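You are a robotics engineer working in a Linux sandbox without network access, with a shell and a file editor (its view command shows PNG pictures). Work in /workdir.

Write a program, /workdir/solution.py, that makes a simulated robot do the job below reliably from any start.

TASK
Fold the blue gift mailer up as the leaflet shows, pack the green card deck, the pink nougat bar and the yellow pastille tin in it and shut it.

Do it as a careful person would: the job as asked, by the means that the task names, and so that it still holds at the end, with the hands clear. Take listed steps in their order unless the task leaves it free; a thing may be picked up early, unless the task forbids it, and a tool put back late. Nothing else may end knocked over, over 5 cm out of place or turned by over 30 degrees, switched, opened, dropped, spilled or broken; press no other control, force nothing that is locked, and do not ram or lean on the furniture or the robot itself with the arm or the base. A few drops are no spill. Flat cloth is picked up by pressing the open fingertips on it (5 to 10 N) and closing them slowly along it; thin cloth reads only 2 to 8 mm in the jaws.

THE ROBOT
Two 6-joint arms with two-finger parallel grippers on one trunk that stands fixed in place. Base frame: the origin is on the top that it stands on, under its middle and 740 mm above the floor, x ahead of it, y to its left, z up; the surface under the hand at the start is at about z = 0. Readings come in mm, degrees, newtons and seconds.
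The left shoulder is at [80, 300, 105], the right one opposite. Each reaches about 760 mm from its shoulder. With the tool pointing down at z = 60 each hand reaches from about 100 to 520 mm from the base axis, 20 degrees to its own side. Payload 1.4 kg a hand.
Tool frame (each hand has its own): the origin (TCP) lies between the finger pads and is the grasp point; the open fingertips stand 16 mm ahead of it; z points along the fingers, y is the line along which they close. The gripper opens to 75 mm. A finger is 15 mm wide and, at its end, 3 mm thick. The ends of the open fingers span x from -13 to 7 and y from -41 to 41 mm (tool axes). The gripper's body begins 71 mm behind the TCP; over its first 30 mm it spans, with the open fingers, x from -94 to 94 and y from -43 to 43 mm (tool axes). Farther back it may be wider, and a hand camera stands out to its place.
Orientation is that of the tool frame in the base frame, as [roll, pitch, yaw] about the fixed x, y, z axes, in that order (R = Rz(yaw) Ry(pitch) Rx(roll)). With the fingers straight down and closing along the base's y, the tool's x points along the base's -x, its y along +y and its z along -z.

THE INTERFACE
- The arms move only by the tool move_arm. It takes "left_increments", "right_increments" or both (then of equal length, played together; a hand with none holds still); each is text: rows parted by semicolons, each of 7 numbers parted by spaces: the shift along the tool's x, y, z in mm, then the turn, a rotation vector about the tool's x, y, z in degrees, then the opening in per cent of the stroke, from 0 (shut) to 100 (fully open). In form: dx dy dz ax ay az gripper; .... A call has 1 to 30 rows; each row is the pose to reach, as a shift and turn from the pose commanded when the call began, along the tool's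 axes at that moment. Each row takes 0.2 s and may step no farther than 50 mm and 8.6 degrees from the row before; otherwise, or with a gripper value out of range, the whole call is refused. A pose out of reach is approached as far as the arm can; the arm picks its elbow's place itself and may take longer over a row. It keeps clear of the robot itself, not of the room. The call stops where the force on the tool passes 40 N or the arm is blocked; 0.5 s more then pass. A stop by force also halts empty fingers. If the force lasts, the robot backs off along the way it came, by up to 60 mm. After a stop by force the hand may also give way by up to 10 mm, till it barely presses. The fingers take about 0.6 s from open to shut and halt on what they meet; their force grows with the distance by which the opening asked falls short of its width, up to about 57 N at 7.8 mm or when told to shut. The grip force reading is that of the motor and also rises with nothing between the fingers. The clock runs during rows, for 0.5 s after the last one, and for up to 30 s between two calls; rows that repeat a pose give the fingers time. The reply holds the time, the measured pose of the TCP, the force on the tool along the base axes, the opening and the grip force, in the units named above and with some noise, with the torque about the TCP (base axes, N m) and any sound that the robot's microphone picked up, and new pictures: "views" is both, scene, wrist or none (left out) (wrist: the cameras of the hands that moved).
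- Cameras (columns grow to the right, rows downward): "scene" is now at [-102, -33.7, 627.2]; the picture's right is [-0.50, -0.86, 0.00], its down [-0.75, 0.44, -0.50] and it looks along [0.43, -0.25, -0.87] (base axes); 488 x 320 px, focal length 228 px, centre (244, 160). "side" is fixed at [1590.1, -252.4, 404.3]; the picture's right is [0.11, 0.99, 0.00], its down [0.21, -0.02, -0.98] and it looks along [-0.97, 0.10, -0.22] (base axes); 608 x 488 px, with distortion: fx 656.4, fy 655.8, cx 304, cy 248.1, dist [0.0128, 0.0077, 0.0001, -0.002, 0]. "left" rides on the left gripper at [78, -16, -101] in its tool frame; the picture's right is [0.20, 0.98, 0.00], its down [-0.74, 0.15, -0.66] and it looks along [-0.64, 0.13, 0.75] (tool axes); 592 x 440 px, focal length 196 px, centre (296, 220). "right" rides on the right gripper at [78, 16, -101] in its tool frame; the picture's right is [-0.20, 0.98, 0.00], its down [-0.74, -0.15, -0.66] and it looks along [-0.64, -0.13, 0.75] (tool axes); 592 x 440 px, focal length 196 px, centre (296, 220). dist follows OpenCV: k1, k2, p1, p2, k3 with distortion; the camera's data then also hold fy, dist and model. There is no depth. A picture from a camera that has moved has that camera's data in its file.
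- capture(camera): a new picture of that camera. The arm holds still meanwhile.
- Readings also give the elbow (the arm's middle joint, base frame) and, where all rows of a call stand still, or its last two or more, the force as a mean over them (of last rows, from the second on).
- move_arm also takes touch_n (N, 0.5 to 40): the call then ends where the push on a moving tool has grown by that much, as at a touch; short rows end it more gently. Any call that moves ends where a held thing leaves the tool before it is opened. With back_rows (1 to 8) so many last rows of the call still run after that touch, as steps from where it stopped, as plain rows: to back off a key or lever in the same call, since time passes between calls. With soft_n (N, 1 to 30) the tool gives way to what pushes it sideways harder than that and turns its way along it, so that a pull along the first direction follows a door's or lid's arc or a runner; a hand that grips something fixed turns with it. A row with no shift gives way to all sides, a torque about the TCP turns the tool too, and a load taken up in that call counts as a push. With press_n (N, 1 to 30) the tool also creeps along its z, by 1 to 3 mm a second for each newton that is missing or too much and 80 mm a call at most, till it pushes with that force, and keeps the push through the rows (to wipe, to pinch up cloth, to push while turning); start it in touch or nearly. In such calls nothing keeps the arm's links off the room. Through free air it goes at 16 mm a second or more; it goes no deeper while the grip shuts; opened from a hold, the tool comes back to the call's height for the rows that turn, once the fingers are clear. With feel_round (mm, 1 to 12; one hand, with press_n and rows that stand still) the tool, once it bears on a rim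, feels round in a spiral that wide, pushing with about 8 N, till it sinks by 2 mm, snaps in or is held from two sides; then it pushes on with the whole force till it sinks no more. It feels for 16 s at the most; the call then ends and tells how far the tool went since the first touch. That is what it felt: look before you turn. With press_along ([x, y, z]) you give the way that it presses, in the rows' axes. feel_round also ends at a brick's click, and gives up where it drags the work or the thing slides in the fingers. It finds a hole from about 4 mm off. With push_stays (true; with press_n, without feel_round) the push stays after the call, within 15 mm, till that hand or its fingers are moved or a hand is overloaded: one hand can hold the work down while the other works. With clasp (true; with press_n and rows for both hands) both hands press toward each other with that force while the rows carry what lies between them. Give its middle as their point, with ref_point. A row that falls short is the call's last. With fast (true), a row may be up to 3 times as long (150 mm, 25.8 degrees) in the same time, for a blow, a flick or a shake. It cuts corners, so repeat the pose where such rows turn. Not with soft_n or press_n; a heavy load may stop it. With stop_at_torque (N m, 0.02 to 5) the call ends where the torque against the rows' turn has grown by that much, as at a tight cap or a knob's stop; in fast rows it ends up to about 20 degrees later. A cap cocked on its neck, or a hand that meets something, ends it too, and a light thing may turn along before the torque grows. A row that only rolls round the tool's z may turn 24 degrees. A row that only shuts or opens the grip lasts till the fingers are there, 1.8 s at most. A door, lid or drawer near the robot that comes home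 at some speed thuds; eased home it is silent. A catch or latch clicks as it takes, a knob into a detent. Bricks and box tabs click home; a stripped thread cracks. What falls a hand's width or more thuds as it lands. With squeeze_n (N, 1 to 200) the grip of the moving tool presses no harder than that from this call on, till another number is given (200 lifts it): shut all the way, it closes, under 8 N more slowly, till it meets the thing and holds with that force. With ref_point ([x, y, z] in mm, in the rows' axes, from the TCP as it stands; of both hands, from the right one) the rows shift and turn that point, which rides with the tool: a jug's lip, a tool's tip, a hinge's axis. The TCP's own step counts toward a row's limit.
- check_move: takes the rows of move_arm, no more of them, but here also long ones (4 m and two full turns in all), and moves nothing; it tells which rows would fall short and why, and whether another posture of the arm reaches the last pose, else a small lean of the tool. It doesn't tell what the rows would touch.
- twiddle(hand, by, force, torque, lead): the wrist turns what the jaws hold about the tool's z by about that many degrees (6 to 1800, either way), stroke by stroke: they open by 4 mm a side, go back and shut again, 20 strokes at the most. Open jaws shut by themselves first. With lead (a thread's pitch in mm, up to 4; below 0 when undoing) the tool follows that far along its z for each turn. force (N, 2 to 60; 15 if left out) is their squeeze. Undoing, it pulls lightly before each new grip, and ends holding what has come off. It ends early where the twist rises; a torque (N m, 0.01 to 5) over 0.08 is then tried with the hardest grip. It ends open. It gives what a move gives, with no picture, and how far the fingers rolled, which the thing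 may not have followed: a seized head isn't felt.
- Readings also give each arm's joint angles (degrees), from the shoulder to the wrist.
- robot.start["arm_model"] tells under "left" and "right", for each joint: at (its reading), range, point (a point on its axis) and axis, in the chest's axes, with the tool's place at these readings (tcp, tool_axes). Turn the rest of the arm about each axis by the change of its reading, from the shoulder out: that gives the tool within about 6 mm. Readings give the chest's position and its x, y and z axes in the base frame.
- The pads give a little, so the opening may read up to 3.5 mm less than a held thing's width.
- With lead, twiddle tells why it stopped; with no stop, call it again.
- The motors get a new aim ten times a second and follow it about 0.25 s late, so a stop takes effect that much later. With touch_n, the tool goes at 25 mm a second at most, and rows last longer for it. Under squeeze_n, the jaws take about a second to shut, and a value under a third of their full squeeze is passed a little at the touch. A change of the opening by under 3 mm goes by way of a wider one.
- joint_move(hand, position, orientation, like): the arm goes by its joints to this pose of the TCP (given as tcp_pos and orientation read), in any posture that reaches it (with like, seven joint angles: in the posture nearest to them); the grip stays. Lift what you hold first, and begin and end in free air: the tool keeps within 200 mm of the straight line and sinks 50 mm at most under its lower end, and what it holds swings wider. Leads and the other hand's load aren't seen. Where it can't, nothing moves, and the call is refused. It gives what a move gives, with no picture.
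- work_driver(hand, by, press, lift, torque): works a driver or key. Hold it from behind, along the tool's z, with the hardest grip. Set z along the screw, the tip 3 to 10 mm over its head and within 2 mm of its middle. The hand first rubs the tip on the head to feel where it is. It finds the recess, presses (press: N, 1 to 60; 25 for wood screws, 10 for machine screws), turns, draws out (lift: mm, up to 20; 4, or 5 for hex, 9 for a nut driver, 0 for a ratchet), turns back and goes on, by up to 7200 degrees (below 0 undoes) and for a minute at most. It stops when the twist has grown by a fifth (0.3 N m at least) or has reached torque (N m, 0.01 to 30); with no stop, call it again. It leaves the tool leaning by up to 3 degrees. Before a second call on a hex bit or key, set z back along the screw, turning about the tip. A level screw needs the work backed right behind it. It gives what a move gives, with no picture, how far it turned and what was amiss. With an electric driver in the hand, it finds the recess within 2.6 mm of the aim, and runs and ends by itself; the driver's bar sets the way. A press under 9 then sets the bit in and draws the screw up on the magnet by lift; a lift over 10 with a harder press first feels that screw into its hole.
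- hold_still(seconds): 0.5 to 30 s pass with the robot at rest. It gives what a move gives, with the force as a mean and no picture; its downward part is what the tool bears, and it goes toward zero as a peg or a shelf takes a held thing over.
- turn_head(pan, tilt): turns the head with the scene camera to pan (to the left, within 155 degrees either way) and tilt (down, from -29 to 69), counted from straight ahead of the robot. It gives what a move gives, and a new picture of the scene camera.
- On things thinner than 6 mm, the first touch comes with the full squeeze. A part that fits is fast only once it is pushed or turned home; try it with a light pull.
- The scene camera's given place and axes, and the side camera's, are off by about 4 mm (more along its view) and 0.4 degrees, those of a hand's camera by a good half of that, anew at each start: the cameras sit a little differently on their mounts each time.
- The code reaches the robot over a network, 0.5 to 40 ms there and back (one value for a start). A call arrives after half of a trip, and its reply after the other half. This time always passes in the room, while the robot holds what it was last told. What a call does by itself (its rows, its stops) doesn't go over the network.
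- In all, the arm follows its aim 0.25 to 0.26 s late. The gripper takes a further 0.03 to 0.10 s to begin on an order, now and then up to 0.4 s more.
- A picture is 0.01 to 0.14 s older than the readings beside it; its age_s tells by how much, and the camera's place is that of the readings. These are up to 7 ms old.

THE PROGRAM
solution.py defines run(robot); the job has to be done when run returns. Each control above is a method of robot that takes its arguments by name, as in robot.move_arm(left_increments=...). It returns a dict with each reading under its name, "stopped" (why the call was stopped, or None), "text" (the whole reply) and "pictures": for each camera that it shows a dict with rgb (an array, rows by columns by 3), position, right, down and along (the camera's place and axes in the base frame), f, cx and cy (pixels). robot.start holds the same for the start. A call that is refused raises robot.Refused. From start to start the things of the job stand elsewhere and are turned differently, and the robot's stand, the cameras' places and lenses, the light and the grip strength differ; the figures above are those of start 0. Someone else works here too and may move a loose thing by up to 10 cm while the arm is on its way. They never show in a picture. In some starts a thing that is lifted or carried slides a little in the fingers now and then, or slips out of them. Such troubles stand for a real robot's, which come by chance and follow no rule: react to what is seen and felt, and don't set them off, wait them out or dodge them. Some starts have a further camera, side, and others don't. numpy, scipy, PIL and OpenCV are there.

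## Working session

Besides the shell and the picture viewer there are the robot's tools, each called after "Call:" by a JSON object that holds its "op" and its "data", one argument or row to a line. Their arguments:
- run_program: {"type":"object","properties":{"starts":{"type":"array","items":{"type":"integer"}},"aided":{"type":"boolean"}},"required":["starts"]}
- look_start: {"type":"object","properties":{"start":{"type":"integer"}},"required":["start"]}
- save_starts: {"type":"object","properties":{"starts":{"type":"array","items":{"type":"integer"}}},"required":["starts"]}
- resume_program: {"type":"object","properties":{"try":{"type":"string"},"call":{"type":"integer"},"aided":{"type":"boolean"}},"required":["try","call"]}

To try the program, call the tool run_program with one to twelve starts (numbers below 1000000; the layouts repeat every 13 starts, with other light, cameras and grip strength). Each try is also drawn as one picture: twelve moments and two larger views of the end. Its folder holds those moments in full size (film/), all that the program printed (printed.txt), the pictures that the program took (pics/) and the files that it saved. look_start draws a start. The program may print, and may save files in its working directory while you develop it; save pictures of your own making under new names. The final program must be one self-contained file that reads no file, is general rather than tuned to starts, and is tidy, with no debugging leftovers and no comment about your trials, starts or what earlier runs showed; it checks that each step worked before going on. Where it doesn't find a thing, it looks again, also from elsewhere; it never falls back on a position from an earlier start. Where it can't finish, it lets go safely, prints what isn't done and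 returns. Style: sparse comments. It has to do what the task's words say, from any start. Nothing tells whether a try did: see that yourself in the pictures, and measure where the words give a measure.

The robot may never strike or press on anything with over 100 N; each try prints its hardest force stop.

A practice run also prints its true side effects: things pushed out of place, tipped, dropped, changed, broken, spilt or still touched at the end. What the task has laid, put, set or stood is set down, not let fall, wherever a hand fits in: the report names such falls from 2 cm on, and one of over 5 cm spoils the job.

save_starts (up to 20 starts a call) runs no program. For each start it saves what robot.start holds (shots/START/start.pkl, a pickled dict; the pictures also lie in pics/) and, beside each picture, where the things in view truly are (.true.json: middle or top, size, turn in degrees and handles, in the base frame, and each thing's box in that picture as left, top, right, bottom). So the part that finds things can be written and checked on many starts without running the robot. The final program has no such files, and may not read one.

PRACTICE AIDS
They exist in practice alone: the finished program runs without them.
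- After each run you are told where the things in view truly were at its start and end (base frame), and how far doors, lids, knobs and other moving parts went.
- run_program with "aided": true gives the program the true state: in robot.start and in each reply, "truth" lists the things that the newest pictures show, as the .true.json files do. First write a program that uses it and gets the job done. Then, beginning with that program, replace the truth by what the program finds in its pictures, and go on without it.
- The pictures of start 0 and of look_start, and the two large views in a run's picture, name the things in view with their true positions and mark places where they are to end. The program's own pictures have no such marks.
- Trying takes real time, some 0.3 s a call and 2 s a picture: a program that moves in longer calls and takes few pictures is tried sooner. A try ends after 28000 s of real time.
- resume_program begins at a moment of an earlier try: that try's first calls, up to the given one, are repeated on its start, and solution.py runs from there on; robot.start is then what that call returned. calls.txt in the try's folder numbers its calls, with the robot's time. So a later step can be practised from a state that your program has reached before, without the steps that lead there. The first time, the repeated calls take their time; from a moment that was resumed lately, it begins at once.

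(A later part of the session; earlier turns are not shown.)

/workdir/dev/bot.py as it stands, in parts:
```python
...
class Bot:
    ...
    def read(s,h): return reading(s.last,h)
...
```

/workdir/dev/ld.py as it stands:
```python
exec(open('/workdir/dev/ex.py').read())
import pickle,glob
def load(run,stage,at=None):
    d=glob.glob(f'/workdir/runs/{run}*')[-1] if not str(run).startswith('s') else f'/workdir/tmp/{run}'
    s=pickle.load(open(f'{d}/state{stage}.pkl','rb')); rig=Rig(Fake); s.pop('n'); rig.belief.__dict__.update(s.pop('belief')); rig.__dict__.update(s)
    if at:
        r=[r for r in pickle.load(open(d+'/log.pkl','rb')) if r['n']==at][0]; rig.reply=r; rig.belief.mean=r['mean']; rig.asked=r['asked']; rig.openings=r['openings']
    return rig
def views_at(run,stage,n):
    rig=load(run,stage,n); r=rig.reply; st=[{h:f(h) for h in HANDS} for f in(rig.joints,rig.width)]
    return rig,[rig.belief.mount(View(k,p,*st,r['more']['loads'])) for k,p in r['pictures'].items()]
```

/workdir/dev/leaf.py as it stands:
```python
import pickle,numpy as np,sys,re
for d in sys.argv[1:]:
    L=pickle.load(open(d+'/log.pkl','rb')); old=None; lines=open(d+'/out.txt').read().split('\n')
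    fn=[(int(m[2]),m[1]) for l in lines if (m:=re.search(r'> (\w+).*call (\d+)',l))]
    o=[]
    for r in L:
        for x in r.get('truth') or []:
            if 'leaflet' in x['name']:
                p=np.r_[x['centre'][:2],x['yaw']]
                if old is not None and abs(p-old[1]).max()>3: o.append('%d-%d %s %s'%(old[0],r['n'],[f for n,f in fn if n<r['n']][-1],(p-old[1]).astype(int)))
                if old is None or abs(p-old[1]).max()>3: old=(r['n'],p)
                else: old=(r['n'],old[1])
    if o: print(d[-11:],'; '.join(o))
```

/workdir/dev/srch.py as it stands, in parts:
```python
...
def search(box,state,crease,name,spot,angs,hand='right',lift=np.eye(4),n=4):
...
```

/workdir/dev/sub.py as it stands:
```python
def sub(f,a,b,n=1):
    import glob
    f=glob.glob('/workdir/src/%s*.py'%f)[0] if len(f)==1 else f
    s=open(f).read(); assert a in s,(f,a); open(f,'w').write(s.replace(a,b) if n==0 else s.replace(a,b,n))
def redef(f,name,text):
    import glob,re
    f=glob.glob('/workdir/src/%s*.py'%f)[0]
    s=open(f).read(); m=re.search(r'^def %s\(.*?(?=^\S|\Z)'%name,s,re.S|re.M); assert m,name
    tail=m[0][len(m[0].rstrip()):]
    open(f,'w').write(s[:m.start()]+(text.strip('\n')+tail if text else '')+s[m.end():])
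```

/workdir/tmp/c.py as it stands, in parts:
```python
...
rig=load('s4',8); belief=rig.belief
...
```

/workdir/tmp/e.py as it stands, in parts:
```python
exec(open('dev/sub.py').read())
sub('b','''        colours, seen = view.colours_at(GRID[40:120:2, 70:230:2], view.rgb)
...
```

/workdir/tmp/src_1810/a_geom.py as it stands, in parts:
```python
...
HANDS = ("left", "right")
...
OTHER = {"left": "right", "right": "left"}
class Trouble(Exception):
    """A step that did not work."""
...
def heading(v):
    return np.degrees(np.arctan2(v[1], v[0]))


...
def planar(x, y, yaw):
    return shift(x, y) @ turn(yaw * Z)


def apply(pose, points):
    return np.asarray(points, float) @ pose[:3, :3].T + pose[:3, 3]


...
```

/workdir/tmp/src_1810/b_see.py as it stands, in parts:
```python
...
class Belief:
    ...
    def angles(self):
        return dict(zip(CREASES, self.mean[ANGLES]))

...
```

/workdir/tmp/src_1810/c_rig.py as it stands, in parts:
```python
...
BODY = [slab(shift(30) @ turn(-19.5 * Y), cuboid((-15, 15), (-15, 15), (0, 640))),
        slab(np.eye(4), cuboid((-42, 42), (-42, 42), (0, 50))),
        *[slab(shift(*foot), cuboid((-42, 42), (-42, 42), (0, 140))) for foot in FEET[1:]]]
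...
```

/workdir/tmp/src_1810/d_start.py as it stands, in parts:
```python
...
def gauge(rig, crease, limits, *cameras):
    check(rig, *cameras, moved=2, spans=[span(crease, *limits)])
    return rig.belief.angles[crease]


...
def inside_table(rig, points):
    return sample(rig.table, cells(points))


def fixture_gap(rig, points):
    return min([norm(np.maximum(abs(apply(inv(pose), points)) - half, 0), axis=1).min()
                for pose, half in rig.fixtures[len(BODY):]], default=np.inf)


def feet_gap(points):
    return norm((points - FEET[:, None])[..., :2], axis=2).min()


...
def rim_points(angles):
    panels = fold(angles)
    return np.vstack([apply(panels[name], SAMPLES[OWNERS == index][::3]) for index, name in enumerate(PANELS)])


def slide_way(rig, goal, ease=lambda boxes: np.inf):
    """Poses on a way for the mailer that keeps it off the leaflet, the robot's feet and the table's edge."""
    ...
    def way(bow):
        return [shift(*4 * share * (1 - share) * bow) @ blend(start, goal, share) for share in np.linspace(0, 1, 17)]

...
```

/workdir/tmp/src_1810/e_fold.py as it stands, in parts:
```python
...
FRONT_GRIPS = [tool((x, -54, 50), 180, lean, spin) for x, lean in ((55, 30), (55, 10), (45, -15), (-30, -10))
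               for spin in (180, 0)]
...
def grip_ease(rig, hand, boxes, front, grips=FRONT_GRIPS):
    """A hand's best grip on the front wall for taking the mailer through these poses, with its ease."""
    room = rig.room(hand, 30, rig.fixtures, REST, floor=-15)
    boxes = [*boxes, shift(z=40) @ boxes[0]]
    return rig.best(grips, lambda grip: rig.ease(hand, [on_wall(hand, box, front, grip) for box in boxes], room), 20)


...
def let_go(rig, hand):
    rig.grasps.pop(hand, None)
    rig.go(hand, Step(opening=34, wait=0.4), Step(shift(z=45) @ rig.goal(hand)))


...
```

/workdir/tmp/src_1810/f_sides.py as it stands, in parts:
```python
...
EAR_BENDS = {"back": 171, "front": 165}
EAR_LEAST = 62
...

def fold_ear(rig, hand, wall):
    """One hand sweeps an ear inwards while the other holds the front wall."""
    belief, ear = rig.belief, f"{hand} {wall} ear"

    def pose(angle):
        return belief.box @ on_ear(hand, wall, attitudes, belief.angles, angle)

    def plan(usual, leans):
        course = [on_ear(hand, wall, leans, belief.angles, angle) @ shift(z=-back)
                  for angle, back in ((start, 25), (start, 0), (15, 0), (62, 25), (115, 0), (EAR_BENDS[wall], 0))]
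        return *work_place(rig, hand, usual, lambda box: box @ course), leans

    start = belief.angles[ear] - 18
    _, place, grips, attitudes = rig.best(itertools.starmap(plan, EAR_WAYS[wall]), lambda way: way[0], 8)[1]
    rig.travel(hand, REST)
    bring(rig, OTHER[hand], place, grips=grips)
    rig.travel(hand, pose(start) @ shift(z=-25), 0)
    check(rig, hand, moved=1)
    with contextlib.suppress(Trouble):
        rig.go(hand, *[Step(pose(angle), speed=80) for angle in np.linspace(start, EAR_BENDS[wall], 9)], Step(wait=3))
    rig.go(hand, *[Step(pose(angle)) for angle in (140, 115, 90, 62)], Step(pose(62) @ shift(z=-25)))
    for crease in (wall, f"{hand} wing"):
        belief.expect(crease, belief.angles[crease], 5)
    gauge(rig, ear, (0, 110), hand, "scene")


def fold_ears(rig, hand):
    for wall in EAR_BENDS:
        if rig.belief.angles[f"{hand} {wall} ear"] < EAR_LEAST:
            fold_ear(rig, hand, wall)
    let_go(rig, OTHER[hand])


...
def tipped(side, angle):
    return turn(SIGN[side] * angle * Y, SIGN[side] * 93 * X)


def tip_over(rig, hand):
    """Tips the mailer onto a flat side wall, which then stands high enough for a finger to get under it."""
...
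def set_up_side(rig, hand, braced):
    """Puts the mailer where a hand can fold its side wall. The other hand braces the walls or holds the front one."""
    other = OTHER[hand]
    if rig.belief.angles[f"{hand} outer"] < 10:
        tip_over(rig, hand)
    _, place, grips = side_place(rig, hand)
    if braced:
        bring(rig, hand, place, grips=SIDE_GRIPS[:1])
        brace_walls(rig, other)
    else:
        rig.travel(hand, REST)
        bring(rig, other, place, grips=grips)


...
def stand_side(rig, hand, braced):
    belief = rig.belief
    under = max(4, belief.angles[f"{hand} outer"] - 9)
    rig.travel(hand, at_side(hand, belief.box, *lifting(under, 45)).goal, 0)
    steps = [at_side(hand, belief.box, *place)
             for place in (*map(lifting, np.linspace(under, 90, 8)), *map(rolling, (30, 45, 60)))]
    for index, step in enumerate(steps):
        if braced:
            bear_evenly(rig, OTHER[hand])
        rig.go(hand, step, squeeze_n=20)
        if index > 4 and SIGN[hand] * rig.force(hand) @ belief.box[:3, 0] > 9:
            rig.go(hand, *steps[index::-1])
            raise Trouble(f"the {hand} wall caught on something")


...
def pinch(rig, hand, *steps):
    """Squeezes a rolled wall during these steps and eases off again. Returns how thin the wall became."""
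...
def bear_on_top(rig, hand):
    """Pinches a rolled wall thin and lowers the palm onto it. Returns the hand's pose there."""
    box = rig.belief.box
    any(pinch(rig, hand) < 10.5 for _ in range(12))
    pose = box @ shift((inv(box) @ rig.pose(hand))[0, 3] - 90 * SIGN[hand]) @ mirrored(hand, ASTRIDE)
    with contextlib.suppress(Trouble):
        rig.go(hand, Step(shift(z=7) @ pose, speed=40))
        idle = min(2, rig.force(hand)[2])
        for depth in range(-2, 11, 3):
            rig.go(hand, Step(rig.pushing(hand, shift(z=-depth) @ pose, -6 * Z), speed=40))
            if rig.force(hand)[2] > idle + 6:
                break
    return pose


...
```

```bash
cd /workdir; cat > dev/ears.py <<'E'
import sys,re
for d in sys.argv[1:]:
    T={};out=[];cur=None;P=None;mx={}
    try: f=open(d+'/out.txt')
    except: continue
    for l in f:
        s=l.strip()
        if s.startswith('m '):
            for k,v in re.findall(r' ([A-Za-z]+)(-?\d+)',s.split('|')[1]): T[k]=v; mx[k]=max(mx.get(k,0),int(v))
            P=[int(x) for x in s.split('|')[1].split()[:2]]
            if cur is None and 'be' in s.split('|')[1]: pass
        m=re.match(r'> gauge (\w+) (\w+) ear',s)
        if m: cur=m[1][0]+m[2][0]+'e'
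        if s.startswith('< gauge') and cur:
            out.append('%s %d/%s(%s)'%(cur,float(s.split()[2]),T.get(cur),mx.get(cur))); cur=None
    print(d[5:],*out)
E
python dev/ears.py runs/08[5-7]_start* | cut -c1-200
```

```text
085_start77 lbe 92/90(158) lfe 96/98(171) rbe 92/90(157) rfe 100/95(166)
085_start79 lbe 84/84(148) lfe 100/92(162) rbe 92/89(156) rfe 92/98(172)
085_start80
085_start81 lbe 84/87(153) lfe 96/93(163) rbe 88/90(157) rfe 100/95(168)
085_start82 lbe 88/89(156) lfe 104/94(164) rbe 92/90(158) rfe 96/96(168)
085_start83 lbe 80/88(155) lfe 84/94(166) rbe 88/89(155) rfe 100/98(171)
085_start84 lbe 84/88(153) lfe 104/96(169) rbe 96/91(160) rfe 100/97(170)
085_start85 lbe 84/87(152) lfe 96/95(168) rbe 88/89(156) rfe 96/96(169)
085_start86 lbe 88/87(153) lfe 88/95(167) rbe 88/88(154) rfe 100/95(166)
085_start87 lbe 84/87(153) lfe 96/98(172) rbe 92/92(161) rfe 96/96(168)
085_start88 lbe 80/87(153) lfe 100/90(157) rbe 92/89(155) rfe 92/95(166)
085_start89 lbe 92/89(155) lfe 104/92(161) rbe 88/89(155) rfe 96/90(157)
086_start101 lbe 84/89(156) lfe 100/94(163) rbe 92/92(160) rfe 104/92(160)
086_start102 lbe 84/89(156) lfe 104/96(167) rbe 96/89(156) rfe 91/95(167)
086_start106 lbe 88/88(153) lfe 100/95(168) rbe 88/92(160) rfe 92/94(165)
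086_start108 lbe 88/88(154) lfe 104/85(150) rbe 92/90(158) rfe 76/85(149)
086_start114
086_start115
086_start90 lbe 88/90(158) lfe 92/94(165) rbe 92/92(161) rfe 96/96(168)
086_start91 lbe 84/89(156) lfe 92/97(170) rbe 92/91(158) rfe 92/94(164)
086_start92 lbe 92/90(158) lfe 108/96(168) rbe 88/91(158) rfe 92/98(171)
086_start93 lbe 88/89(156) lfe 108/86(152) rbe 96/93(162) rfe 96/94(164)
086_start94 lbe 88/88(154) lfe 100/97(169) rbe 92/91(160) rfe 100/94(166)
086_start95 lbe 89/88(154) lfe 108/98(170) rbe 88/89(156) rfe 96/94(164)
087_start117 lbe 84/87(152) lfe 100/96(167) rbe 79/76(133) rfe 100/82(144)
087_start118 lbe 84/87(152) lfe 104/89(157) rbe 92/89(156) rfe 92/94(164)
087_start119 lbe 84/87(152) lfe 100/97(170) rbe 92/93(162) rfe 96/97(169)
087_start120 lbe 84/88(154) lfe 96/96(168) rbe 92/93(162) rfe 96/95(167)
087_start121 lbe 88/89(156) lfe 108/94(164) rbe 92/91(159) rfe 96/95(166)
087_start122 lbe 84/87(152) lfe 84/93(164) rbe 88/89(156) rfe 96/99(172)
087_start126 lbe 84/86(152) lfe 96/92(162) rbe 88/90(157) rfe 96/95(166)
087_start127 lbe 88/88(154) lfe 104/90(158) rbe 96/92(161) rfe 91/94(165)
087_start128 lbe 84/86(152) lfe 104/97(169) rbe 92/88(154) rfe 100/98(171)
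087_start131 lbe 92/88(154) lfe 100/95(168) rbe 96/91(159) rfe 96/99(172)
087_start134 lbe 86/89(155) lfe 108/90(157) rbe 92/90(157) rfe 100/98(172)
087_start140 lbe 84/88(154) lfe 100/87(152) rbe 96/92(161) rfe 96/95(168)
```

```bash
cd /workdir; cat src/h_run.py; sed -n '/^def bring(/,/^def /p;/^def take_front/,/^def /p;/^def holding/,/^def /p' src/e_fold.py
```

```text
# ---------------------------------------------------------------- the job

# A stage is done when its creases have their least angles. Its spans tell how a mishap may leave them.
Stage = namedtuple("Stage", "name work least spans", defaults=({}, ()))
WINGS = [f"{side} wing" for side in HANDS]
ATTEMPTS = 5


def ears_stage(side):
    ears = [f"{side} {wall} ear" for wall in EAR_BENDS]
    return Stage(f"fold the {side} ears in", lambda rig: fold_ears(rig, side), dict.fromkeys(ears, EAR_LEAST),
                 [span(ear, 0, 110) for ear in ears])


STAGES = [Stage("find the mailer", survey),
          Stage("fold the front wall up", raise_front, {"front": 55}, [span("front", 0, 100)]),
          Stage("lift the lid", lift_lid, {"back": 35}, [span("back", 0, 100)]),
          Stage("fold the back wall up", bend_back, {"back": 62}, [span("back", 0, 100)]),
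          *map(ears_stage, HANDS),
          *[Stage(f"fold the {side} wall", lambda rig, side=side: fold_side(rig, side), {}, side_spans(side))
            for side in HANDS[::-1]],
          Stage("set the mailer between the hands", move_to_packing),
          *[Stage(f"pack the {name}", lambda rig, name=name: pack(rig, name)) for name in ITEMS],
          Stage("fold the tuck", fold_tuck, {"tuck": 45}, [span("tuck", 0, 100)]),
          Stage("fold the wings", fold_wings, dict.fromkeys(WINGS, 25), [span(wing, 0, 80) for wing in WINGS]),
          Stage("lead the wings in", lower_lid, {"lid": 16, **dict.fromkeys(WINGS, 75)}, [lid_span((50, 88))]),
          Stage("shut the lid", shut_lid, {"lid": 85}, [lid_span()]),
          Stage("take the hands away", Rig.rest)]


def back_off(rig, hand):
    """Loosens a hand's grip on the mailer and draws the hand out of whatever it is close to."""
    belief, pose, width = rig.belief, rig.pose(hand), rig.width(hand)
    if holds_front(rig, hand):
        grip = on_wall(hand, np.eye(4), belief.angles["front"], rig.grasps[hand])
        belief.expect_box(pose @ inv(grip), 10)
        with contextlib.suppress(Trouble):
            rig.go(hand, Step(belief.box @ grip, speed=60))
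        let_go(rig, hand)
        return
    if hand in rig.loads and not holds(rig, hand, rig.loads[hand]):
        del rig.loads[hand], rig.grasps[hand]
    opening = 0 if hand in rig.loads or width < 1.2 else np.clip(width + 15, 30, STROKE)
    room = rig.room(hand, max(width, opening))
    ends = [shift(z=up) @ pose @ shift(z=-back)
            for back, up in ((0, 0), (45, 0), (80, 0), (35, 35), (0, 45), (60, 60), (0, 90), (15, 15))]
    _, end = rig.best(ends, lambda end: rig.ease(hand, [end], room))
    rig.go(hand, Step(pose, opening, wait=0.4), Step(end, speed=60))


def measure_afresh(rig, spans):
    loose_front = rig.belief.angles["front"] > 40 and not rig.clicks
    check(rig, "scene", *HANDS, moved=8, spans=[*spans, *[span("front", 40, 92)] * bool(loose_front)])


def withdraw(rig, spans=()):
    """Frees the hands, a gripping one last, and takes them to rest."""
    for hand in sorted(HANDS, key=lambda hand: grips_card(rig, hand)):
        with contextlib.suppress(Trouble):
            back_off(rig, hand)
        if hand not in rig.loads:
            rig.grasps.pop(hand, None)
    if rig.table is not None:
        with contextlib.suppress(Trouble):
            measure_afresh(rig, spans)
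    rig.rest()


def recover(rig, stage):
    """Sets down what the hands hold and measures the mailer afresh."""
    withdraw(rig, stage.spans)
    for hand in list(rig.loads):
        put_aside(rig, hand)
        rig.rest()
    if rig.table is not None:
        measure_afresh(rig, stage.spans)


def carry_out(rig, stage):
    """Works at a stage until it is done. Returns None, or what went wrong in the last attempt."""
    def lacking():
        return [crease for crease, least in stage.least.items() if rig.belief.angles[crease] < least]

    mishap, upset = None, False
    for attempt in range(ATTEMPTS + 1):
        try:
            if upset:
                recover(rig, stage)
            if stage.least and not lacking():
                return None
            if attempt < ATTEMPTS:
                stage.work(rig)
                if not lacking():
                    return None
                mishap, upset = f"the {lacking()[0]} does not stay folded", False
        except (Trouble, rig.robot.Refused) as trouble:
            mishap, upset = str(trouble), True
    return mishap


def run(robot):
    rig = Rig(robot)
    for index, stage in enumerate(STAGES):
        if mishap := carry_out(rig, stage):
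            with contextlib.suppress(Trouble, robot.Refused):
                withdraw(rig)
            print(f"Stopped because {mishap}. Not done: " + "; ".join(stage.name for stage in STAGES[index:]))
            return
def take_front(rig, hand, boxes, grips):
    """Grips the front wall so that the hand can take the mailer through these poses."""
    if holds_front(rig, hand):
        if any(np.allclose(grip, rig.grasps[hand]) for grip in grips):
            return holding(rig, hand)
        let_go(rig, hand)
    belief = rig.belief
    grip = rig.grasps[hand] = grip_ease(rig, hand, [belief.box, *boxes], belief.angles["front"], grips)[1]

    def over(height):
        return shift(z=height) @ on_wall(hand, belief.box, belief.angles["front"], grip)

    for _ in range(4):
        box = belief.box
        rig.travel(hand, over(40), 34)
        check(rig, hand, moved=2)
        if norm((belief.box - box)[:3, 3]) < 12:
            break
    rig.go(hand, Step(over(38)), Step(over(0), speed=80), Step(opening=0, wait=0.6), squeeze_n=40)
    if not grips_card(rig, hand):
        raise Trouble(f"the {hand} hand missed the front wall")
    return holding(rig, hand)


def holding(rig, hand):
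def holding(rig, hand):
    """For a hand that grips the front wall, a function that gives its step to a pose of the mailer and a wall angle."""
    grip = inv(rig.belief.panels()["front"]) @ rig.goal(hand)
    return lambda box, front=rig.belief.angles["front"]: Step(fold({"front": front}, box)["front"] @ grip, speed=80)


def let_go(rig, hand):
def bring(rig, hand, place, later=(), grips=FRONT_GRIPS):
    """Takes the mailer by its front wall to a place and keeps hold of it."""
    if not holds_front(rig, hand):
        hand_over(rig, hand, slide_way(rig, place)[::2], grips)
    way = slide_way(rig, place, lambda boxes: grip_ease(rig, hand, boxes, rig.belief.angles["front"], grips)[0])[2::2]
    rig.go(hand, *map(take_front(rig, hand, [*way, *later], grips), way))
    rig.belief.expect_box(place, 5)
    check(rig, "scene", hand)
    return holding(rig, hand)


def get_under_lid(rig):
```

```bash
cd /workdir; cat > dev/slip.py <<'E'
import sys,re,pickle,numpy as np
for d in sys.argv[1:]:
    out=[];P=None;start=None
    try: f=open(d+'/out.txt'); L={r['n']:r for r in pickle.load(open(d+'/log.pkl','rb'))}
    except: continue
    hist=[]
    for l in f:
        s=l.strip()
        if s.startswith('m '):
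            hist.append((int(s.split()[1]),np.array([int(x) for x in s.split('|')[1].split()[:4]])))
            if start is not None:
                n0,p0=start; n,p=hist[-2]; m=L[hist[-1][0]]['mean']-L[n0+2]['mean']
                out.append('%s true%s bel%s'%(cur,(p-p0)[[0,1,3]],np.round(m[np.abs(m).argsort()[::-1][:0]]))); start=None
        m=re.match(r'> gauge (\w+) (\w+) ear',s)
        if m: cur=m[1][0]+m[2][0]+'e'; start=hist[-4]
    print(d[5:],*[o.split(' bel')[0] for o in out])
E
python dev/slip.py runs/08[6-7]_start* | cut -c1-200; python dev/leaf.py runs/087_start121 | cut -c1-250 | head -20; sed -n '/^class Rig/,/def call/p' src/c_rig.py | head -40
```

```text
086_start101 lbe true[ 1 -3  0] lfe true[ 3 -2  0] rbe true[-1  4  1] rfe true[3 4 1]
086_start102 lbe true[ 4 -5 -1] lfe true[ 4 -4 -1] rbe true[0 6 1] rfe true[3 2 1]
086_start106 lbe true[ 0 -3 -1] lfe true[ 2 -2  0] rbe true[0 2 1] rfe true[2 0 0]
086_start108 lbe true[ 4 -7 -1] lfe true[ 2 -4  0] rbe true[-1  4  1] rfe true[2 2 0]
086_start114
086_start115
086_start90 lbe true[ 3 -3 -1] lfe true[ 3 -2 -1] rbe true[-1  3  1] rfe true[3 2 0]
086_start91 lbe true[ 0 -4  0] lfe true[ 3 -2  0] rbe true[0 4 1] rfe true[2 2 1]
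086_start92 lbe true[ 0 -3 -1] lfe true[ 3 -5 -1] rbe true[3 5 1] rfe true[1 1 0]
086_start93 lbe true[-1 -4 -1] lfe true[ 4 -8 -1] rbe true[-1  3  1] rfe true[1 1 1]
086_start94 lbe true[ 3 -2 -1] lfe true[ 3 -2  0] rbe true[-1  3  1] rfe true[2 3 0]
086_start95 lbe true[ 4 -6 -1] lfe true[ 3 -4 -1] rbe true[-1  5  1] rfe true[2 2 1]
087_start117 lbe true[ 4 -4 -1] lfe true[ 1 -2 -1] rbe true[ 2 20  1] rfe true[1 4 1]
087_start118 lbe true[ 4 -4 -1] lfe true[ 6 -5 -1] rbe true[-1  6  1] rfe true[2 2 1]
087_start119 lbe true[ 3 -3 -1] lfe true[ 5 -3 -1] rbe true[-1  3  1] rfe true[3 1 0]
087_start120 lbe true[ 2 -4 -1] lfe true[ 5 -2 -1] rbe true[0 2 1] rfe true[3 2 0]
087_start121 lbe true[ 2 -3 -1] lfe true[ 2 -4 -1] rbe true[0 5 2] rfe true[3 1 1]
087_start122 lbe true[ 3 -3 -1] lfe true[ 2 -1 -1] rbe true[0 3 0] rfe true[3 1 0]
087_start126 lbe true[ 2 -3 -1] lfe true[ 2 -2 -1] rbe true[-2  1  0] rfe true[0 0 0]
087_start127 lbe true[ 1 -4 -1] lfe true[ 3 -5 -1] rbe true[0 4 1] rfe true[2 1 1]
087_start128 lbe true[ 3 -3  0] lfe true[ 4 -3 -2] rbe true[1 5 2] rfe true[3 2 0]
087_start131 lbe true[-1 -3 -1] lfe true[ 3 -3 -1] rbe true[1 8 1] rfe true[5 3 1]
087_start134 lbe true[ 0 -2 -1] lfe true[ 3 -5 -1] rbe true[1 5 1] rfe true[6 1 1]
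087_start140 lbe true[ 2 -5 -1] lfe true[ 4 -5 -1] rbe true[0 5 1] rfe true[3 1 1]
87_start121 140-148 bring [ -9 -61   2]
class Rig:
    """The robot with what it believes about itself and the things round it."""

    def __init__(self, robot):
        self.robot, self.reply, self.belief = robot, dict(robot.start), Belief()
        self.asked = {hand: self.joints(hand) for hand in HANDS}
        self.openings = {hand: self.width(hand) for hand in HANDS}
        self.adrift = set(HANDS)
        self.fixtures = list(BODY)
        self.items, self.loads, self.grasps, self.packed = {}, {}, {}, []
        self.table, self.work_areas, self.clicks, self.caution = None, [], 0, 0
        self.random = np.random.default_rng(0)

    def joints(self, hand):
        return np.delete(self.reply[hand + "_joint angles"], 2)

    def width(self, hand):
        return self.reply[hand + "_opening"]

    def force(self, hand):
        return np.array(self.reply[hand + "_contact_force"])

    def pose(self, hand):
        return self.belief.hand(hand, self.joints(hand))

    def goal(self, hand):
        return self.belief.hand(hand, self.asked[hand])

    def call(self, control, **arguments):
```

```bash
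cd /workdir; python - <<'E'
exec(open('dev/sub.py').read())
sub('f','''    """One hand sweeps an ear inwards while the other holds the front wall."""''','''    """One hand sweeps an ear inwards while the other holds the front wall. Returns whether it went all the way."""''')
sub('f','''    start = belief.angles[ear] - 18
''','''    start = min(belief.angles[ear] - 18, 45)
''')
sub('f','''    gauge(rig, ear, (0, 110), hand, "scene")
''','''    box = belief.box
    angle = gauge(rig, ear, (0, 110), hand, "scene")
    if slipped := norm((belief.box - box)[:3, 3]) > 12:
        let_go(rig, OTHER[hand])
    return angle > 81 and not slipped
''')
sub('f','''            fold_ear(rig, hand, wall)
    let_go''','''            any(fold_ear(rig, hand, wall) for _ in range(2))
    let_go''')
sub('f','''def fold_ears(rig, hand):
    for wall in EAR_BENDS:
        if rig.belief.angles[f"{hand} {wall} ear"] < EAR_LEAST:''','''def fold_ears(rig, hand, least=EAR_LEAST):
    for wall in EAR_BENDS:
        if rig.belief.angles[f"{hand} {wall} ear"] < least:''')
sub('f','''    if rig.belief.angles[f"{hand} outer"] < 10:
        tip_over(rig, hand)
''','''    if rig.belief.angles[f"{hand} outer"] < 10:
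        # A wall that lies flat again has been pressed down by an ear that stands out over it.
        if hand in rig.tipped:
            fold_ears(rig, hand, 180)
        tip_over(rig, hand)
        rig.tipped.add(hand)
''')
sub('f','''    under = max(4, belief.angles[f"{hand} outer"] - 9)
''','''    outer = belief.angles[f"{hand} outer"]
    under = max(4, min(outer, gauge(rig, f"{hand} outer", (0, 90), hand, "scene") if braced else outer) - 9)
''')
sub('f','''    any(pinch(rig, hand) < 10.5 for _ in range(12))
''','''    any((width := pinch(rig, hand)) < 10.5 for _ in range(12))
    if width < 1.2:
        raise Trouble(f"the {hand} hand missed its wall")
''')
sub('c','''        self.adrift = set(HANDS)
''','''        self.adrift, self.tipped = set(HANDS), set()
''')
E
sed -n '/^def let_go/,/^def /p' src/e_fold.py; grep -v '^ *fit' runs/087_start121/out.txt | awk '/^== 3/{f=1} /^== 5/{f=0} f' | cut -c1-160 | head -70; sed -n '/^def slide_way/,/^def slide(/p;/^def fixture_gap/,/^def /p;/^def best_place/,/^def /p' src/*.py
```

```text
def let_go(rig, hand):
    rig.grasps.pop(hand, None)
    rig.go(hand, Step(opening=34, wait=0.4), Step(shift(z=45) @ rig.goal(hand)))


def against(flaps, angles, spot, attitude):
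== 3 fold the back wall up
m 137 t341 r d[ 1  0 -2] F[-1  1 -1] o0.0 | 220 170 2 -97 0
m 138 t344 l d[-1 -1  1] F[1 1 2] o0.0 | 220 170 2 -97 0
> locate_leaflet call 138 t344
near [138.   4.   0. -88.] 8s ease 14
> bring right [138.   4.   0. -88.] call 140 t348
 m 141 t361 r d[ 0  0 -1] F[ 0 -3  0] o34.0 | 220 170 2 -97 0
 m 143 t365 r d[1 0 0] F[0 2 2] o2.5 | 221 169 2 -98 0
 m 144 t369 r d[-1  4  1] F[0 2 1] o2.7 | 130 6 3 -86 1 B42 lfe1
m 147 t374 r d[1 1 0] F[ 0  1 -1] o33.8 | 130 6 2 -86 0
m 148 t378 r d[ 0 -1  0] F[1 1 0] o51.8 | 130 6 2 -86 0
m 149 t379 r d[0 0 1] F[ 0 -1  2] o51.8 | 130 6 2 -86 0
m 150 t380 r d[-1  0  2] F[1 0 5] o51.6 | 130 6 2 -86 0 ro-0
m 151 t381 r d[-1  0  4] F[ 2 -2 19] o51.4 | 130 6 2 -86 0
m 152 t381 r d[-8  1  4] F[ 1  1 17] o51.4 | 130 6 2 -86 0
m 153 t382 r d[-13  -1   5] F[-1 -2 18] o51.4 | 130 6 2 -86 0
m 154 t383 r d[-15   0   5] F[ 0 -1 21] o51.4 | 130 6 2 -86 0
m 155 t386 l d[0 1 1] F[0 0 0] o0.0 | 130 6 2 -86 0
m 159 t390 l d[0 1 0] F[ 2  0 -1] o0.0 | 130 6 2 -86 0 B44
m 160 t397 l d[ 4 -3  3] F[1 0 2] o0.0 | 130 6 2 -86 0 B134 L3
m 161 t404 l d[ 0  0 -1] F[-1  0 -2] o0.0 | 130 6 2 -86 0 B86 L2
m 162 t406 l d[-2  0 -2] F[-2  0 -1] o0.0 | 130 6 2 -86 0 B73
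m 163 t407 r d[-1  1  0] F[ 1  0 -1] o51.8 | 130 6 2 -86 0
> gauge back (0,100) scene left right call 163 t407
< gauge 73.4
== done 3 call 166 t407 cpu18
== 4 fold the left ears in
> fold_ears left call 166 t407
 > fold_ear left back call 166 t407
  near [215. -26.   0. -88.] 8s ease 16
  m 167 t419 l d[ 1 -1  1] F[ 0  1 -1] o0.0 | 130 6 2 -86 0
  > bring right [215. -26.   0. -88.] call 167 t419
   m 168 t427 r d[-1  0  0] F[ 0 -2 -2] o33.8 | 130 6 2 -86 0
   m 169 t428 r d[ 2 -1  0] F[ 0 -1  0] o33.8 | 130 6 2 -86 0
   m 171 t432 r d[0 0 0] F[0 0 0] o2.7 | 130 6 2 -86 0
   m 172 t434 r d[ 0  0 -1] F[ 0 -1  0] o2.7 | 210 -27 2 -87 0 B71
  m 175 t437 l d[ 0 -1  1] F[0 1 1] o0.0 | 210 -27 2 -87 0
  m 177 t444 l d[-1  2 -1] F[-1  2  1] o0.0 | 212 -30 2 -88 0 B59 lbe156
  m 178 t447 l d[-1  2 -1] F[-1  3  0] o0.0 | 212 -30 2 -88 0
  m 179 t450 l d[ 0  0 -1] F[ 0  0 -1] o0.0 | 212 -30 2 -88 0 lbe89
  > gauge left back ear (0,110) left scene call 179 t450
  < gauge 88.4
 > fold_ear left front call 181 t450
  near [205. -44.   0. -93.] 8s ease 16
  m 182 t461 l d[1 0 1] F[ 0  0 -1] o0.0 | 211 -29 2 -88 0
  > bring right [205. -44.   0. -93.] call 182 t461
   m 183 t463 r d[-1  0 -1] F[ 0 -2 -1] o33.8 | 211 -29 2 -88 0
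   m 184 t465 r d[0 0 1] F[-1 -2 -1] o33.8 | 211 -29 2 -88 0
   m 186 t468 r d[0 0 0] F[0 1 1] o2.7 | 213 -29 2 -88 0 F77
   m 187 t471 r d[-1  0  0] F[0 0 0] o2.7 | 201 -43 2 -93 0
  m 190 t475 l d[-1  0 -1] F[-1  0  2] o0.0 | 201 -44 2 -93 0
  m 192 t482 l d[ 3  3 -1] F[0 1 0] o0.0 | 204 -49 2 -94 0 B61 lfe164
  m 193 t483 l d[ 3  3 -1] F[ 1  1 -1] o0.0 | 204 -49 2 -94 0
  m 194 t485 l d[ 1 -1 -1] F[0 0 0] o0.0 | 203 -48 2 -94 0 lfe94
  > gauge left front ear (0,110) left scene call 194 t485
  < gauge 108.0
 m 197 t487 r d[0 0 1] F[ 0  0 -1] o33.8 | 203 -47 2 -94 0
== done 4 call 197 t487 cpu21
def fixture_gap(rig, points):
    return min([norm(np.maximum(abs(apply(inv(pose), points)) - half, 0), axis=1).min()
                for pose, half in rig.fixtures[len(BODY):]], default=np.inf)


def feet_gap(points):
def slide_way(rig, goal, ease=lambda boxes: np.inf):
    """Poses on a way for the mailer that keeps it off the leaflet, the robot's feet and the table's edge."""
    start, shape = rig.belief.box, rim_points(rig.belief.angles)

    def way(bow):
        return [shift(*4 * share * (1 - share) * bow) @ blend(start, goal, share) for share in np.linspace(0, 1, 17)]

    def margins(box):
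        points = apply(box, shape)
        return [fixture_gap(rig, points), feet_gap(points), inside_table(rig, apply(box, [30 * Y]))[0]]

    def cost(bow):
        sweep = np.array([apply(box, FLAT) for box in way(bow)])
        return (norm(bow) + 40 * sum(norm(sweep - pose[:3, 3], axis=2).min() < 70 for pose in rig.items.values())
                + sum(lack @ [5 + lack[0] / 2, 3, 3] for lack in np.maximum(needed - [*map(margins, way(bow))], 0)))

    growth = np.linspace((0, 0, 0), (60, 0, 0), 17)
    needed = np.minimum(np.minimum(margins(start) + growth, margins(goal) + growth[::-1]), (32, 80, 90))
    least, best = np.inf, None
    for bow in sorted(cuboid(range(-120, 121, 30), range(-120, 121, 30), (0,)), key=cost):
        if cost(bow) >= least:
            break
        strain = max(0, 8 - ease(way(bow)[2:-1:2]))
        if (total := cost(bow) + strain * (8 + 5 * strain)) < least:
            least, best = total, bow
    return way(best)


def dabbing(hand, point):
    """A pose that presses a fingertip on a point from straight under the wrist, as far as reach allows."""
    reach = (point - shoulder(hand))[:2]
    return tool(point, heading(reach), np.interp(norm(reach), (170, 260, 450, 620), (0, 12, 12, 35)), 180)


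def best_stroke(rig, way):
    """Poses by hand for the longest part of a way along which two fingertips can lead the blank."""
    spots = [(0, 0), (0, -95), (0, 100), (0, 180), (0, 265)]
    spots += [(s * x, y) for x, y in ((130, 0), (210, 0), (112, -88), (112, 88), (110, 185)) for s in (1, -1)]
    tracks = {}
    for hand, spot in itertools.product(HANDS, spots):
        clearance = rig.room(hand, 0, rig.fixtures, REST, floor=-20)
        tracks[hand, spot] = list(itertools.takewhile(
            lambda pose: (inside_table(rig, pose[None, :3, 3])[0] > 25
                          and rig.ease(hand, [pose, shift(z=40) @ pose], clearance) > 8),
            [dabbing(hand, apply(box, [*spot, CARD])) for box in way]))

    def stroke(pair):
        def apart(poses):
            clearance = rig.room("left", 0, [], rig.belief.aim("right", poses[1])[0], floor=-50)
            return clearance(rig.belief.aim("left", poses[0])[0]) > 35
        return list(itertools.takewhile(apart, zip(*[tracks[key] for key in zip(HANDS, pair)])))

    pairs = sorted(itertools.permutations(spots, 2), key=lambda pair: -norm(np.subtract(*pair)))
    _, pair = rig.best([pair for pair in pairs if norm(np.subtract(*pair)) > 200], lambda p: len(stroke(p)), len(way))
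    return dict(zip(HANDS, zip(*stroke(pair))))


def slide(rig, goal, ease):
def best_place(rig, angles, borne, regions, cost, ease, enough):
    """The pose of the mailer, folded to these angles, that best weighs the ease of the work against a cost.

    It stands clear with the borne points on the table. Regions give the least and most x, y and yaw to start from."""
    def free(box):
        there = apply(box, shape)
        return fixture_gap(rig, there) > 10 and feet_gap(there) > 55 and inside_table(rig, apply(box, borne)).min() > 15

    def some(low, high, count, origin=np.eye(4)):
        boxes = (origin @ planar(*place) for place in rig.random.uniform(low, high, (40 * count, 3)))
        return itertools.islice(filter(free, boxes), count)

    def worth(box):
        return min(enough, ease(box), 1.5 * fixture_gap(rig, apply(box, shape)) - 14) - cost(box)

    shape, leaders = rim_points(angles), []
    places = [box for region in regions for box in some(*region, 300 // len(regions))]
    for reach in np.outer((1, 0.6, 0.4, 0.2, 0), (30, 30, 10)):
        for box in sorted(places, key=cost):
            if leaders and leaders[0][0] >= enough - cost(box):
                break
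            leaders = sorted([*leaders, (worth(box), box)], key=lambda pair: -pair[0])[:5]
        places = [box for _, leader in leaders for box in some(-reach, reach, 12, leader)]
    if not leaders:
        raise Trouble("there is no room to work")
    return leaders[0][1]


def way_length(a, b):
```

```bash
cd /workdir; ./mk 0 99 tries=4 moves=1 >/dev/null; cat > tmp/q.py <<'E'
exec(open('/workdir/dev/ld.py').read())
np.set_printoptions(precision=0,suppress=True,linewidth=200)
for run,n in (('087_start121',140),):
    rig=load(run,3,n)
    for p,h in rig.fixtures[len(BODY):]: print('fix',p[:3,3],heading(p[:3,0]),h)
    rig4=load(run,4)
    for p,h in rig4.fixtures[len(BODY):]: print('fix4',p[:3,3],heading(p[:3,0]),h)
    rig.fixtures=rig4.fixtures
    print({k:round(v) for k,v in rig.belief.angles.items()})
    place=planar(138,4,-88)
    import inspect
    way=slide_way(rig, place, lambda boxes: grip_ease(rig, 'right', boxes, rig.belief.angles["front"], FRONT_GRIPS)[0])
    shape=rim_points(rig.belief.angles)
    for b in way: print(b[:2,3],round(heading(b[:3,0])),round(fixture_gap(rig,apply(b,shape))),round(feet_gap(apply(b,shape))),round(inside_table(rig, apply(b, [30 * Y]))[0]),round(grip_ease(rig,'right',[b],rig.belief.angles['front'],FRONT_GRIPS)[0]))
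    L={r['n']:r for r in pickle.load(open(glob.glob(f'runs/{run}')[0]+'/log.pkl','rb'))}
    for k in (1,139,140,145,146):
        for t in L[k].get('truth',[]):
            if 'leaf' in t.get('name',''): print(k,t)
E
python tmp/q.py | cut -c1-300; sed -n '/^def bring_propped/,/^def bend_back/p;/^def rim_points/,/^def /p' src/*.py
```

```text
fix [ 421. -207.  106.] -90.0 [210. 152.  66.]
fix4 [ 425. -208.  106.] -90.0 [210. 152.  66.]
{'front': 77, 'back': 47, 'lid': 1, 'tuck': 0, 'left front ear': 0, 'left back ear': 0, 'left wing': 1, 'left outer': 0, 'left top': 0, 'left inner': 0, 'right front ear': 0, 'right back ear': 0, 'right wing': 2, 'right outer': 0, 'right top': 0, 'right inner': 0}
[223. 169.] -98 3 109 247 50
[218. 180.] -97 15 101 254 40
[212. 188.] -96 25 94 260 32
[207. 193.] -96 32 87 266 26
[202. 196.] -95 37 81 271 22
[196. 195.] -95 39 75 276 21
[191. 192.] -94 39 68 281 23
[186. 186.] -93 37 63 286 27
[180. 177.] -93 34 57 290 35
[175. 165.] -92 32 52 294 34
[170. 150.] -92 32 49 297 35
[165. 133.] -91 34 49 300 35
[159. 113.] -90 35 50 294 25
[154.  90.] -90 25 44 289 21
[149.  64.] -89 23 37 284 17
[143.  35.] -89 27 38 278 10
[138.   4.] -88 31 61 273 15
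1 {'name': 'mailer leaflet', 'centre': [390.0, -204.0, 133.0], 'size': [420.0, 193.0, 265.0], 'yaw': -89.0, 'tilt': 0, 'foot_top_z': [0.0, 265.0]}
139 {'name': 'mailer leaflet', 'centre': [390.0, -204.0, 133.0], 'size': [420.0, 193.0, 265.0], 'yaw': -89.0, 'tilt': 0, 'foot_top_z': [0.0, 265.0]}
140 {'name': 'mailer leaflet', 'centre': [390.0, -204.0, 133.0], 'size': [420.0, 193.0, 265.0], 'yaw': -89.0, 'tilt': 0, 'foot_top_z': [0.0, 265.0]}
def rim_points(angles):
    panels = fold(angles)
    return np.vstack([apply(panels[name], SAMPLES[OWNERS == index][::3]) for index, name in enumerate(PANELS)])


def slide_way(rig, goal, ease=lambda boxes: np.inf):
def bring_propped(rig, place):
    """Takes the mailer to a place while the left hand holds the drooping lid up, clear of the leaflet."""
    belief, start, back = rig.belief, rig.belief.box, rig.belief.angles["back"]
    lifts = np.linspace(back - 14, PROPPED, 4)
    hold = take_front(rig, "right", [blend(start, place, 0.5), place], FRONT_GRIPS)
    rig.travel("left", behind_corner(rig, belief.box, lifts[0]), 0)
    rig.go("left", *[Step(behind_corner(rig, belief.box, lift)) for lift in lifts])
    belief.expect("back", PROPPED, 4)
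    way = slide_way(rig, place, lambda boxes: rig.ease("right", [hold(box).goal for box in boxes]))[2::2]
    rig.move({"right": [*map(hold, way)], "left": [Step(behind_corner(rig, box, PROPPED)) for box in way]})
    belief.expect_box(place, 5)
    rig.go("left", *[Step(behind_corner(rig, place, lift)) for lift in lifts[::-1]])
    gauge(rig, "back", (20, 80), "scene", *HANDS)


def bend_back(rig):
```

```bash
cd /workdir; sed -n '/^def bend_place/,$p' src/e_fold.py; grep -n 'PROPPED =' src/*.py; grep -l bring_propped runs/08*/out.txt; grep -v '^ *fit' runs/087_start121/out.txt | awk '/^== 2/{f=1} /^== 3/{f=0} f' | cut -c1-160 | tail -8;  python dev/leaf.py runs/08[5-7]_start* | cut -c1-250
```

```text
def bend_place(rig):
    """The nearest pose of the mailer at which the left hand can fold the lid right over it."""
    belief = rig.belief
    rooms = {hand: rig.room(hand, 0, rig.fixtures, REST, floor=-30) for hand in HANDS}
    course = [inv(BEND_PLACE) @ behind_wing(rig, BEND_PLACE, back) for back in (30, 60, 110, 140)]
    drooping = rim_points({**belief.angles, "back": max(44, belief.angles["back"]), "lid": 0})

    def ease(box):
        return min(rig.ease("left", [box @ pose for pose in course], rooms["left"]),
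                   rig.ease("right", [box @ SIDE_PIN], rooms["right"]), fixture_gap(rig, apply(box, drooping)) / 2,
                   grip_ease(rig, "right", [belief.box, box], belief.angles["front"])[0])

    if ease(belief.box) > 10:
        return belief.box
    regions = [((140, -30, -100), (250, 130, -65)), ((120, -25, -95), (170, 35, -80))]
    return best_place(rig, {**belief.angles, "back": PROPPED}, PANELS["right inner"][3], regions,
                      lambda box: way_length(box, belief.box) / 50, ease, 14)


def bring_propped(rig, place):
    """Takes the mailer to a place while the left hand holds the drooping lid up, clear of the leaflet."""
    belief, start, back = rig.belief, rig.belief.box, rig.belief.angles["back"]
    lifts = np.linspace(back - 14, PROPPED, 4)
    hold = take_front(rig, "right", [blend(start, place, 0.5), place], FRONT_GRIPS)
    rig.travel("left", behind_corner(rig, belief.box, lifts[0]), 0)
    rig.go("left", *[Step(behind_corner(rig, belief.box, lift)) for lift in lifts])
    belief.expect("back", PROPPED, 4)
    way = slide_way(rig, place, lambda boxes: rig.ease("right", [hold(box).goal for box in boxes]))[2::2]
    rig.move({"right": [*map(hold, way)], "left": [Step(behind_corner(rig, box, PROPPED)) for box in way]})
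    belief.expect_box(place, 5)
    rig.go("left", *[Step(behind_corner(rig, place, lift)) for lift in lifts[::-1]])
    gauge(rig, "back", (20, 80), "scene", *HANDS)


def bend_back(rig):
    """Folds the lid right over the mailer, and once more if the back wall springs back too far."""
    belief = rig.belief
    mind_leaflet(rig)
    for _ in range(2):
        if way_length(belief.box, place := bend_place(rig)) > 1:
            rig.travel("left", REST)
            if fixture_gap(rig, apply(place, rim_points(belief.angles))) < 32:
                bring_propped(rig, place)
            else:
                bring(rig, "right", place)
            let_go(rig, "right")
        pin_down(rig, SIDE_PIN, 22, 52)
        start = inv(belief.box) @ behind_wing(rig, belief.box, belief.angles["back"] - 12)
        rig.travel("left", flattest(rig, [belief.box @ shift(-85, -y) @ start for y in (0, 8, 16)]), 0)
        check(rig, "scene", *HANDS, moved=3)
        rig.go("left", Step(belief.box @ start))
        if swing_back(rig, behind_wing, 137, 62) > 67:
            return
src/e_fold.py:151:PROPPED = 62
runs/087_start120/out.txt
runs/087_start134/out.txt
m 126 t313 r d[14 16 14] F[ 0  0 17] o0.0 | 211 176 2 -91 0
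m 130 t320 l d[ 3  6 -4] F[2 3 0] o0.0 | 219 172 2 -96 0 B73 L10 T3
m 131 t327 l d[ 4  6 -1] F[0 4 1] o0.0 | 219 172 4 -96 1 B90 L7 ro2
m 132 t332 l d[0 1 0] F[-4 -1 -1] o0.0 | 220 170 2 -97 0 B48 L1 T1
m 133 t333 r d[ 0  0 -3] F[ 0  0 -1] o0.0 | 220 170 2 -97 0 F75
> gauge back (0,100) scene left right call 133 t333
< gauge 47.5
== done 2 call 136 t333 cpu16
085_start82 154-162 bring [   0 -106    5]
085_start88 515-523 view_profile [ 6 -2 -1]; 528-536 view_profile [12 -4 -3]
085_start89 149-157 bring [ -15 -133   14]; 175-201 fold_ear [ 14 -17  -2]
86_start106 230-337 gauge [ 3 -5 -1]
86_start108 140-148 bring [ -7 -66   3]; 152-165 fold_ear [ -2 -43   2]; 205-213 fold_ear [ 6  3 -2]; 443-457 move_to_packing [ 4 -5 -1]
086_start95 155-163 bring [ -8 -77   4]; 167-180 fold_ear [ -1 -27   1]; 180-210 fold_ear [ 6 -2 -2]
87_start121 140-148 bring [ -9 -61   2]
87_start122 109-442 pick [-2  6  0]
```

```bash
cd /workdir; cat > tmp/q.py <<'E'
exec(open('/workdir/dev/ld.py').read())
import re,os
np.set_printoptions(precision=0,suppress=True,linewidth=200)
for d in sorted(glob.glob('runs/08[67]_start*')):
    run=os.path.basename(d)
    if not os.path.exists(d+'/state4.pkl'): continue
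    t=open(d+'/out.txt').read(); t=t[t.index('== 3'):t.index('== done 3')]
    m=re.search(r'> bring\w* (?:right )?\[([^\]]*)\].*call (\d+)',t)
    if not m: print(run,'no bring'); continue
    v=[float(x) for x in m[1].split()]
    rig=load(run,3,int(m[2])); rig.fixtures=load(run,4).fixtures
    place=planar(v[0],v[1],v[3])
    way=slide_way(rig, place, lambda boxes: grip_ease(rig, 'right', boxes, rig.belief.angles["front"], FRONT_GRIPS)[0])
    a=rig.belief.angles
    print(run,int(run[9:])%13,round(a['back']),'prop' if 'propped' in t else '',[round(fixture_gap(rig,apply(b,rim_points(a)))) for b in way[::2]],[round(fixture_gap(rig,apply(b,rim_points({**a,'back':a['back']-5})))) for b in way[::2]]) if len(rig.fixtures)>len(BODY) else print(run,'nofix')
E
python tmp/q.py | cut -c1-300
```

```text
086_start101 10 45  [19, 23, 34, 34, 37, 40, 39, 37, 37] [17, 10, 20, 19, 19, 21, 20, 21, 24]
086_start102 11 43  [11, 30, 39, 41, 38, 41, 37, 35, 43] [11, 29, 37, 35, 28, 28, 25, 15, 23]
086_start106 2 46  [26, 34, 41, 46, 47, 46, 43, 40, 39] [17, 27, 35, 40, 41, 39, 34, 29, 26]
086_start108 4 41  [10, 43, 57, 63, 53, 33, 29, 16, 23] [9, 42, 57, 62, 50, 26, 17, 0, 3]
086_start90 no bring
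086_start91 no bring
086_start92 1 45  [25, 32, 36, 38, 37, 35, 35, 37, 39] [20, 27, 31, 32, 29, 25, 23, 24, 25]
086_start93 2 45  [13, 23, 30, 34, 36, 35, 35, 37, 38] [10, 20, 27, 30, 30, 27, 24, 24, 25]
086_start94 no bring
086_start95 4 42  [11, 42, 56, 60, 49, 32, 31, 14, 24] [10, 41, 56, 59, 45, 22, 18, 0, 4]
087_start117 no bring
087_start118 1 45  [19, 31, 41, 49, 53, 54, 53, 48, 40] [8, 18, 28, 35, 39, 41, 39, 35, 27]
087_start119 2 46  [19, 30, 37, 41, 42, 40, 37, 36, 36] [16, 26, 33, 36, 36, 33, 28, 24, 23]
087_start120 3 46 prop [22, 34, 43, 49, 51, 50, 46, 39, 31] [18, 31, 40, 46, 49, 47, 42, 34, 23]
087_start121 4 47  [3, 25, 37, 39, 34, 32, 35, 23, 31] [1, 23, 33, 34, 25, 21, 21, 4, 11]
087_start122 no bring
087_start126 no bring
087_start127 10 45  [18, 35, 45, 49, 49, 46, 48, 52, 47] [18, 35, 44, 46, 42, 36, 35, 39, 28]
087_start128 11 42  [15, 36, 46, 46, 37, 29, 34, 29, 36] [16, 36, 45, 43, 32, 18, 22, 11, 16]
087_start131 1 45  [14, 22, 33, 35, 36, 38, 39, 43, 36] [10, 10, 20, 23, 20, 21, 25, 30, 24]
087_start134 4 48 prop [9, 30, 42, 46, 42, 39, 37, 25, 31] [2, 25, 37, 39, 33, 27, 25, 7, 11]
087_start140 10 46  [15, 34, 44, 49, 49, 42, 34, 34, 37] [14, 33, 44, 49, 46, 37, 24, 21, 23]
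```

```bash
cd /workdir; python - <<'E'
exec(open('dev/sub.py').read())
sub('e','''            if fixture_gap(rig, apply(place, rim_points(belief.angles))) < 32:''','''            if fixture_gap(rig, apply(place, rim_points({**belief.angles, "back": belief.angles["back"] - 5}))) < 19:''')
E
./mk 0 99 tries=4 moves=1 > /dev/null; cat batch; time ./batch "3 7 tries=2 moves=1" 4 11; N=5 ./sum 4 11; grep -c propped tmp/s4/out.txt tmp/s11/out.txt; python dev/leaf.py tmp/s4 tmp/s11; python dev/ears.py tmp/s4 tmp/s11
```

```text
#!/bin/bash
# batch "args" seeds... : replica runs, two at a time, from a frozen copy of src
a=$1; shift
printf '%s\n' "$@" | xargs -P2 -I{} sh -c "./rs {} $a >tmp/b{}.log 2>&1"
4: 7 call 375 t593 cpu24 ALL DONE
11: 7 call 350 t558 cpu17 ALL DONE
tmp/s4/out.txt:1
tmp/s11/out.txt:1
4 lbe 88/87(150) lfe 108/85(147) rbe 84/85(147) rfe 92/84(145)
11 lbe 84/87(150) lfe 100/97(166) rbe 88/86(149) rfe 96/85(147)
real	5m31.064s
user	7m50.486s
sys	0m0.780s
Traceback (most recent call last):
  File "/workdir/dev/leaf.py", line 3, in <module>
    L=pickle.load(open(d+'/log.pkl','rb')); old=None; lines=open(d+'/out.txt').read().split('\n')
                  ~~~~^^^^^^^^^^^^^^^^^^^
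FileNotFoundError: [Errno 2] No such file or directory: 'tmp/s4/log.pkl'
```

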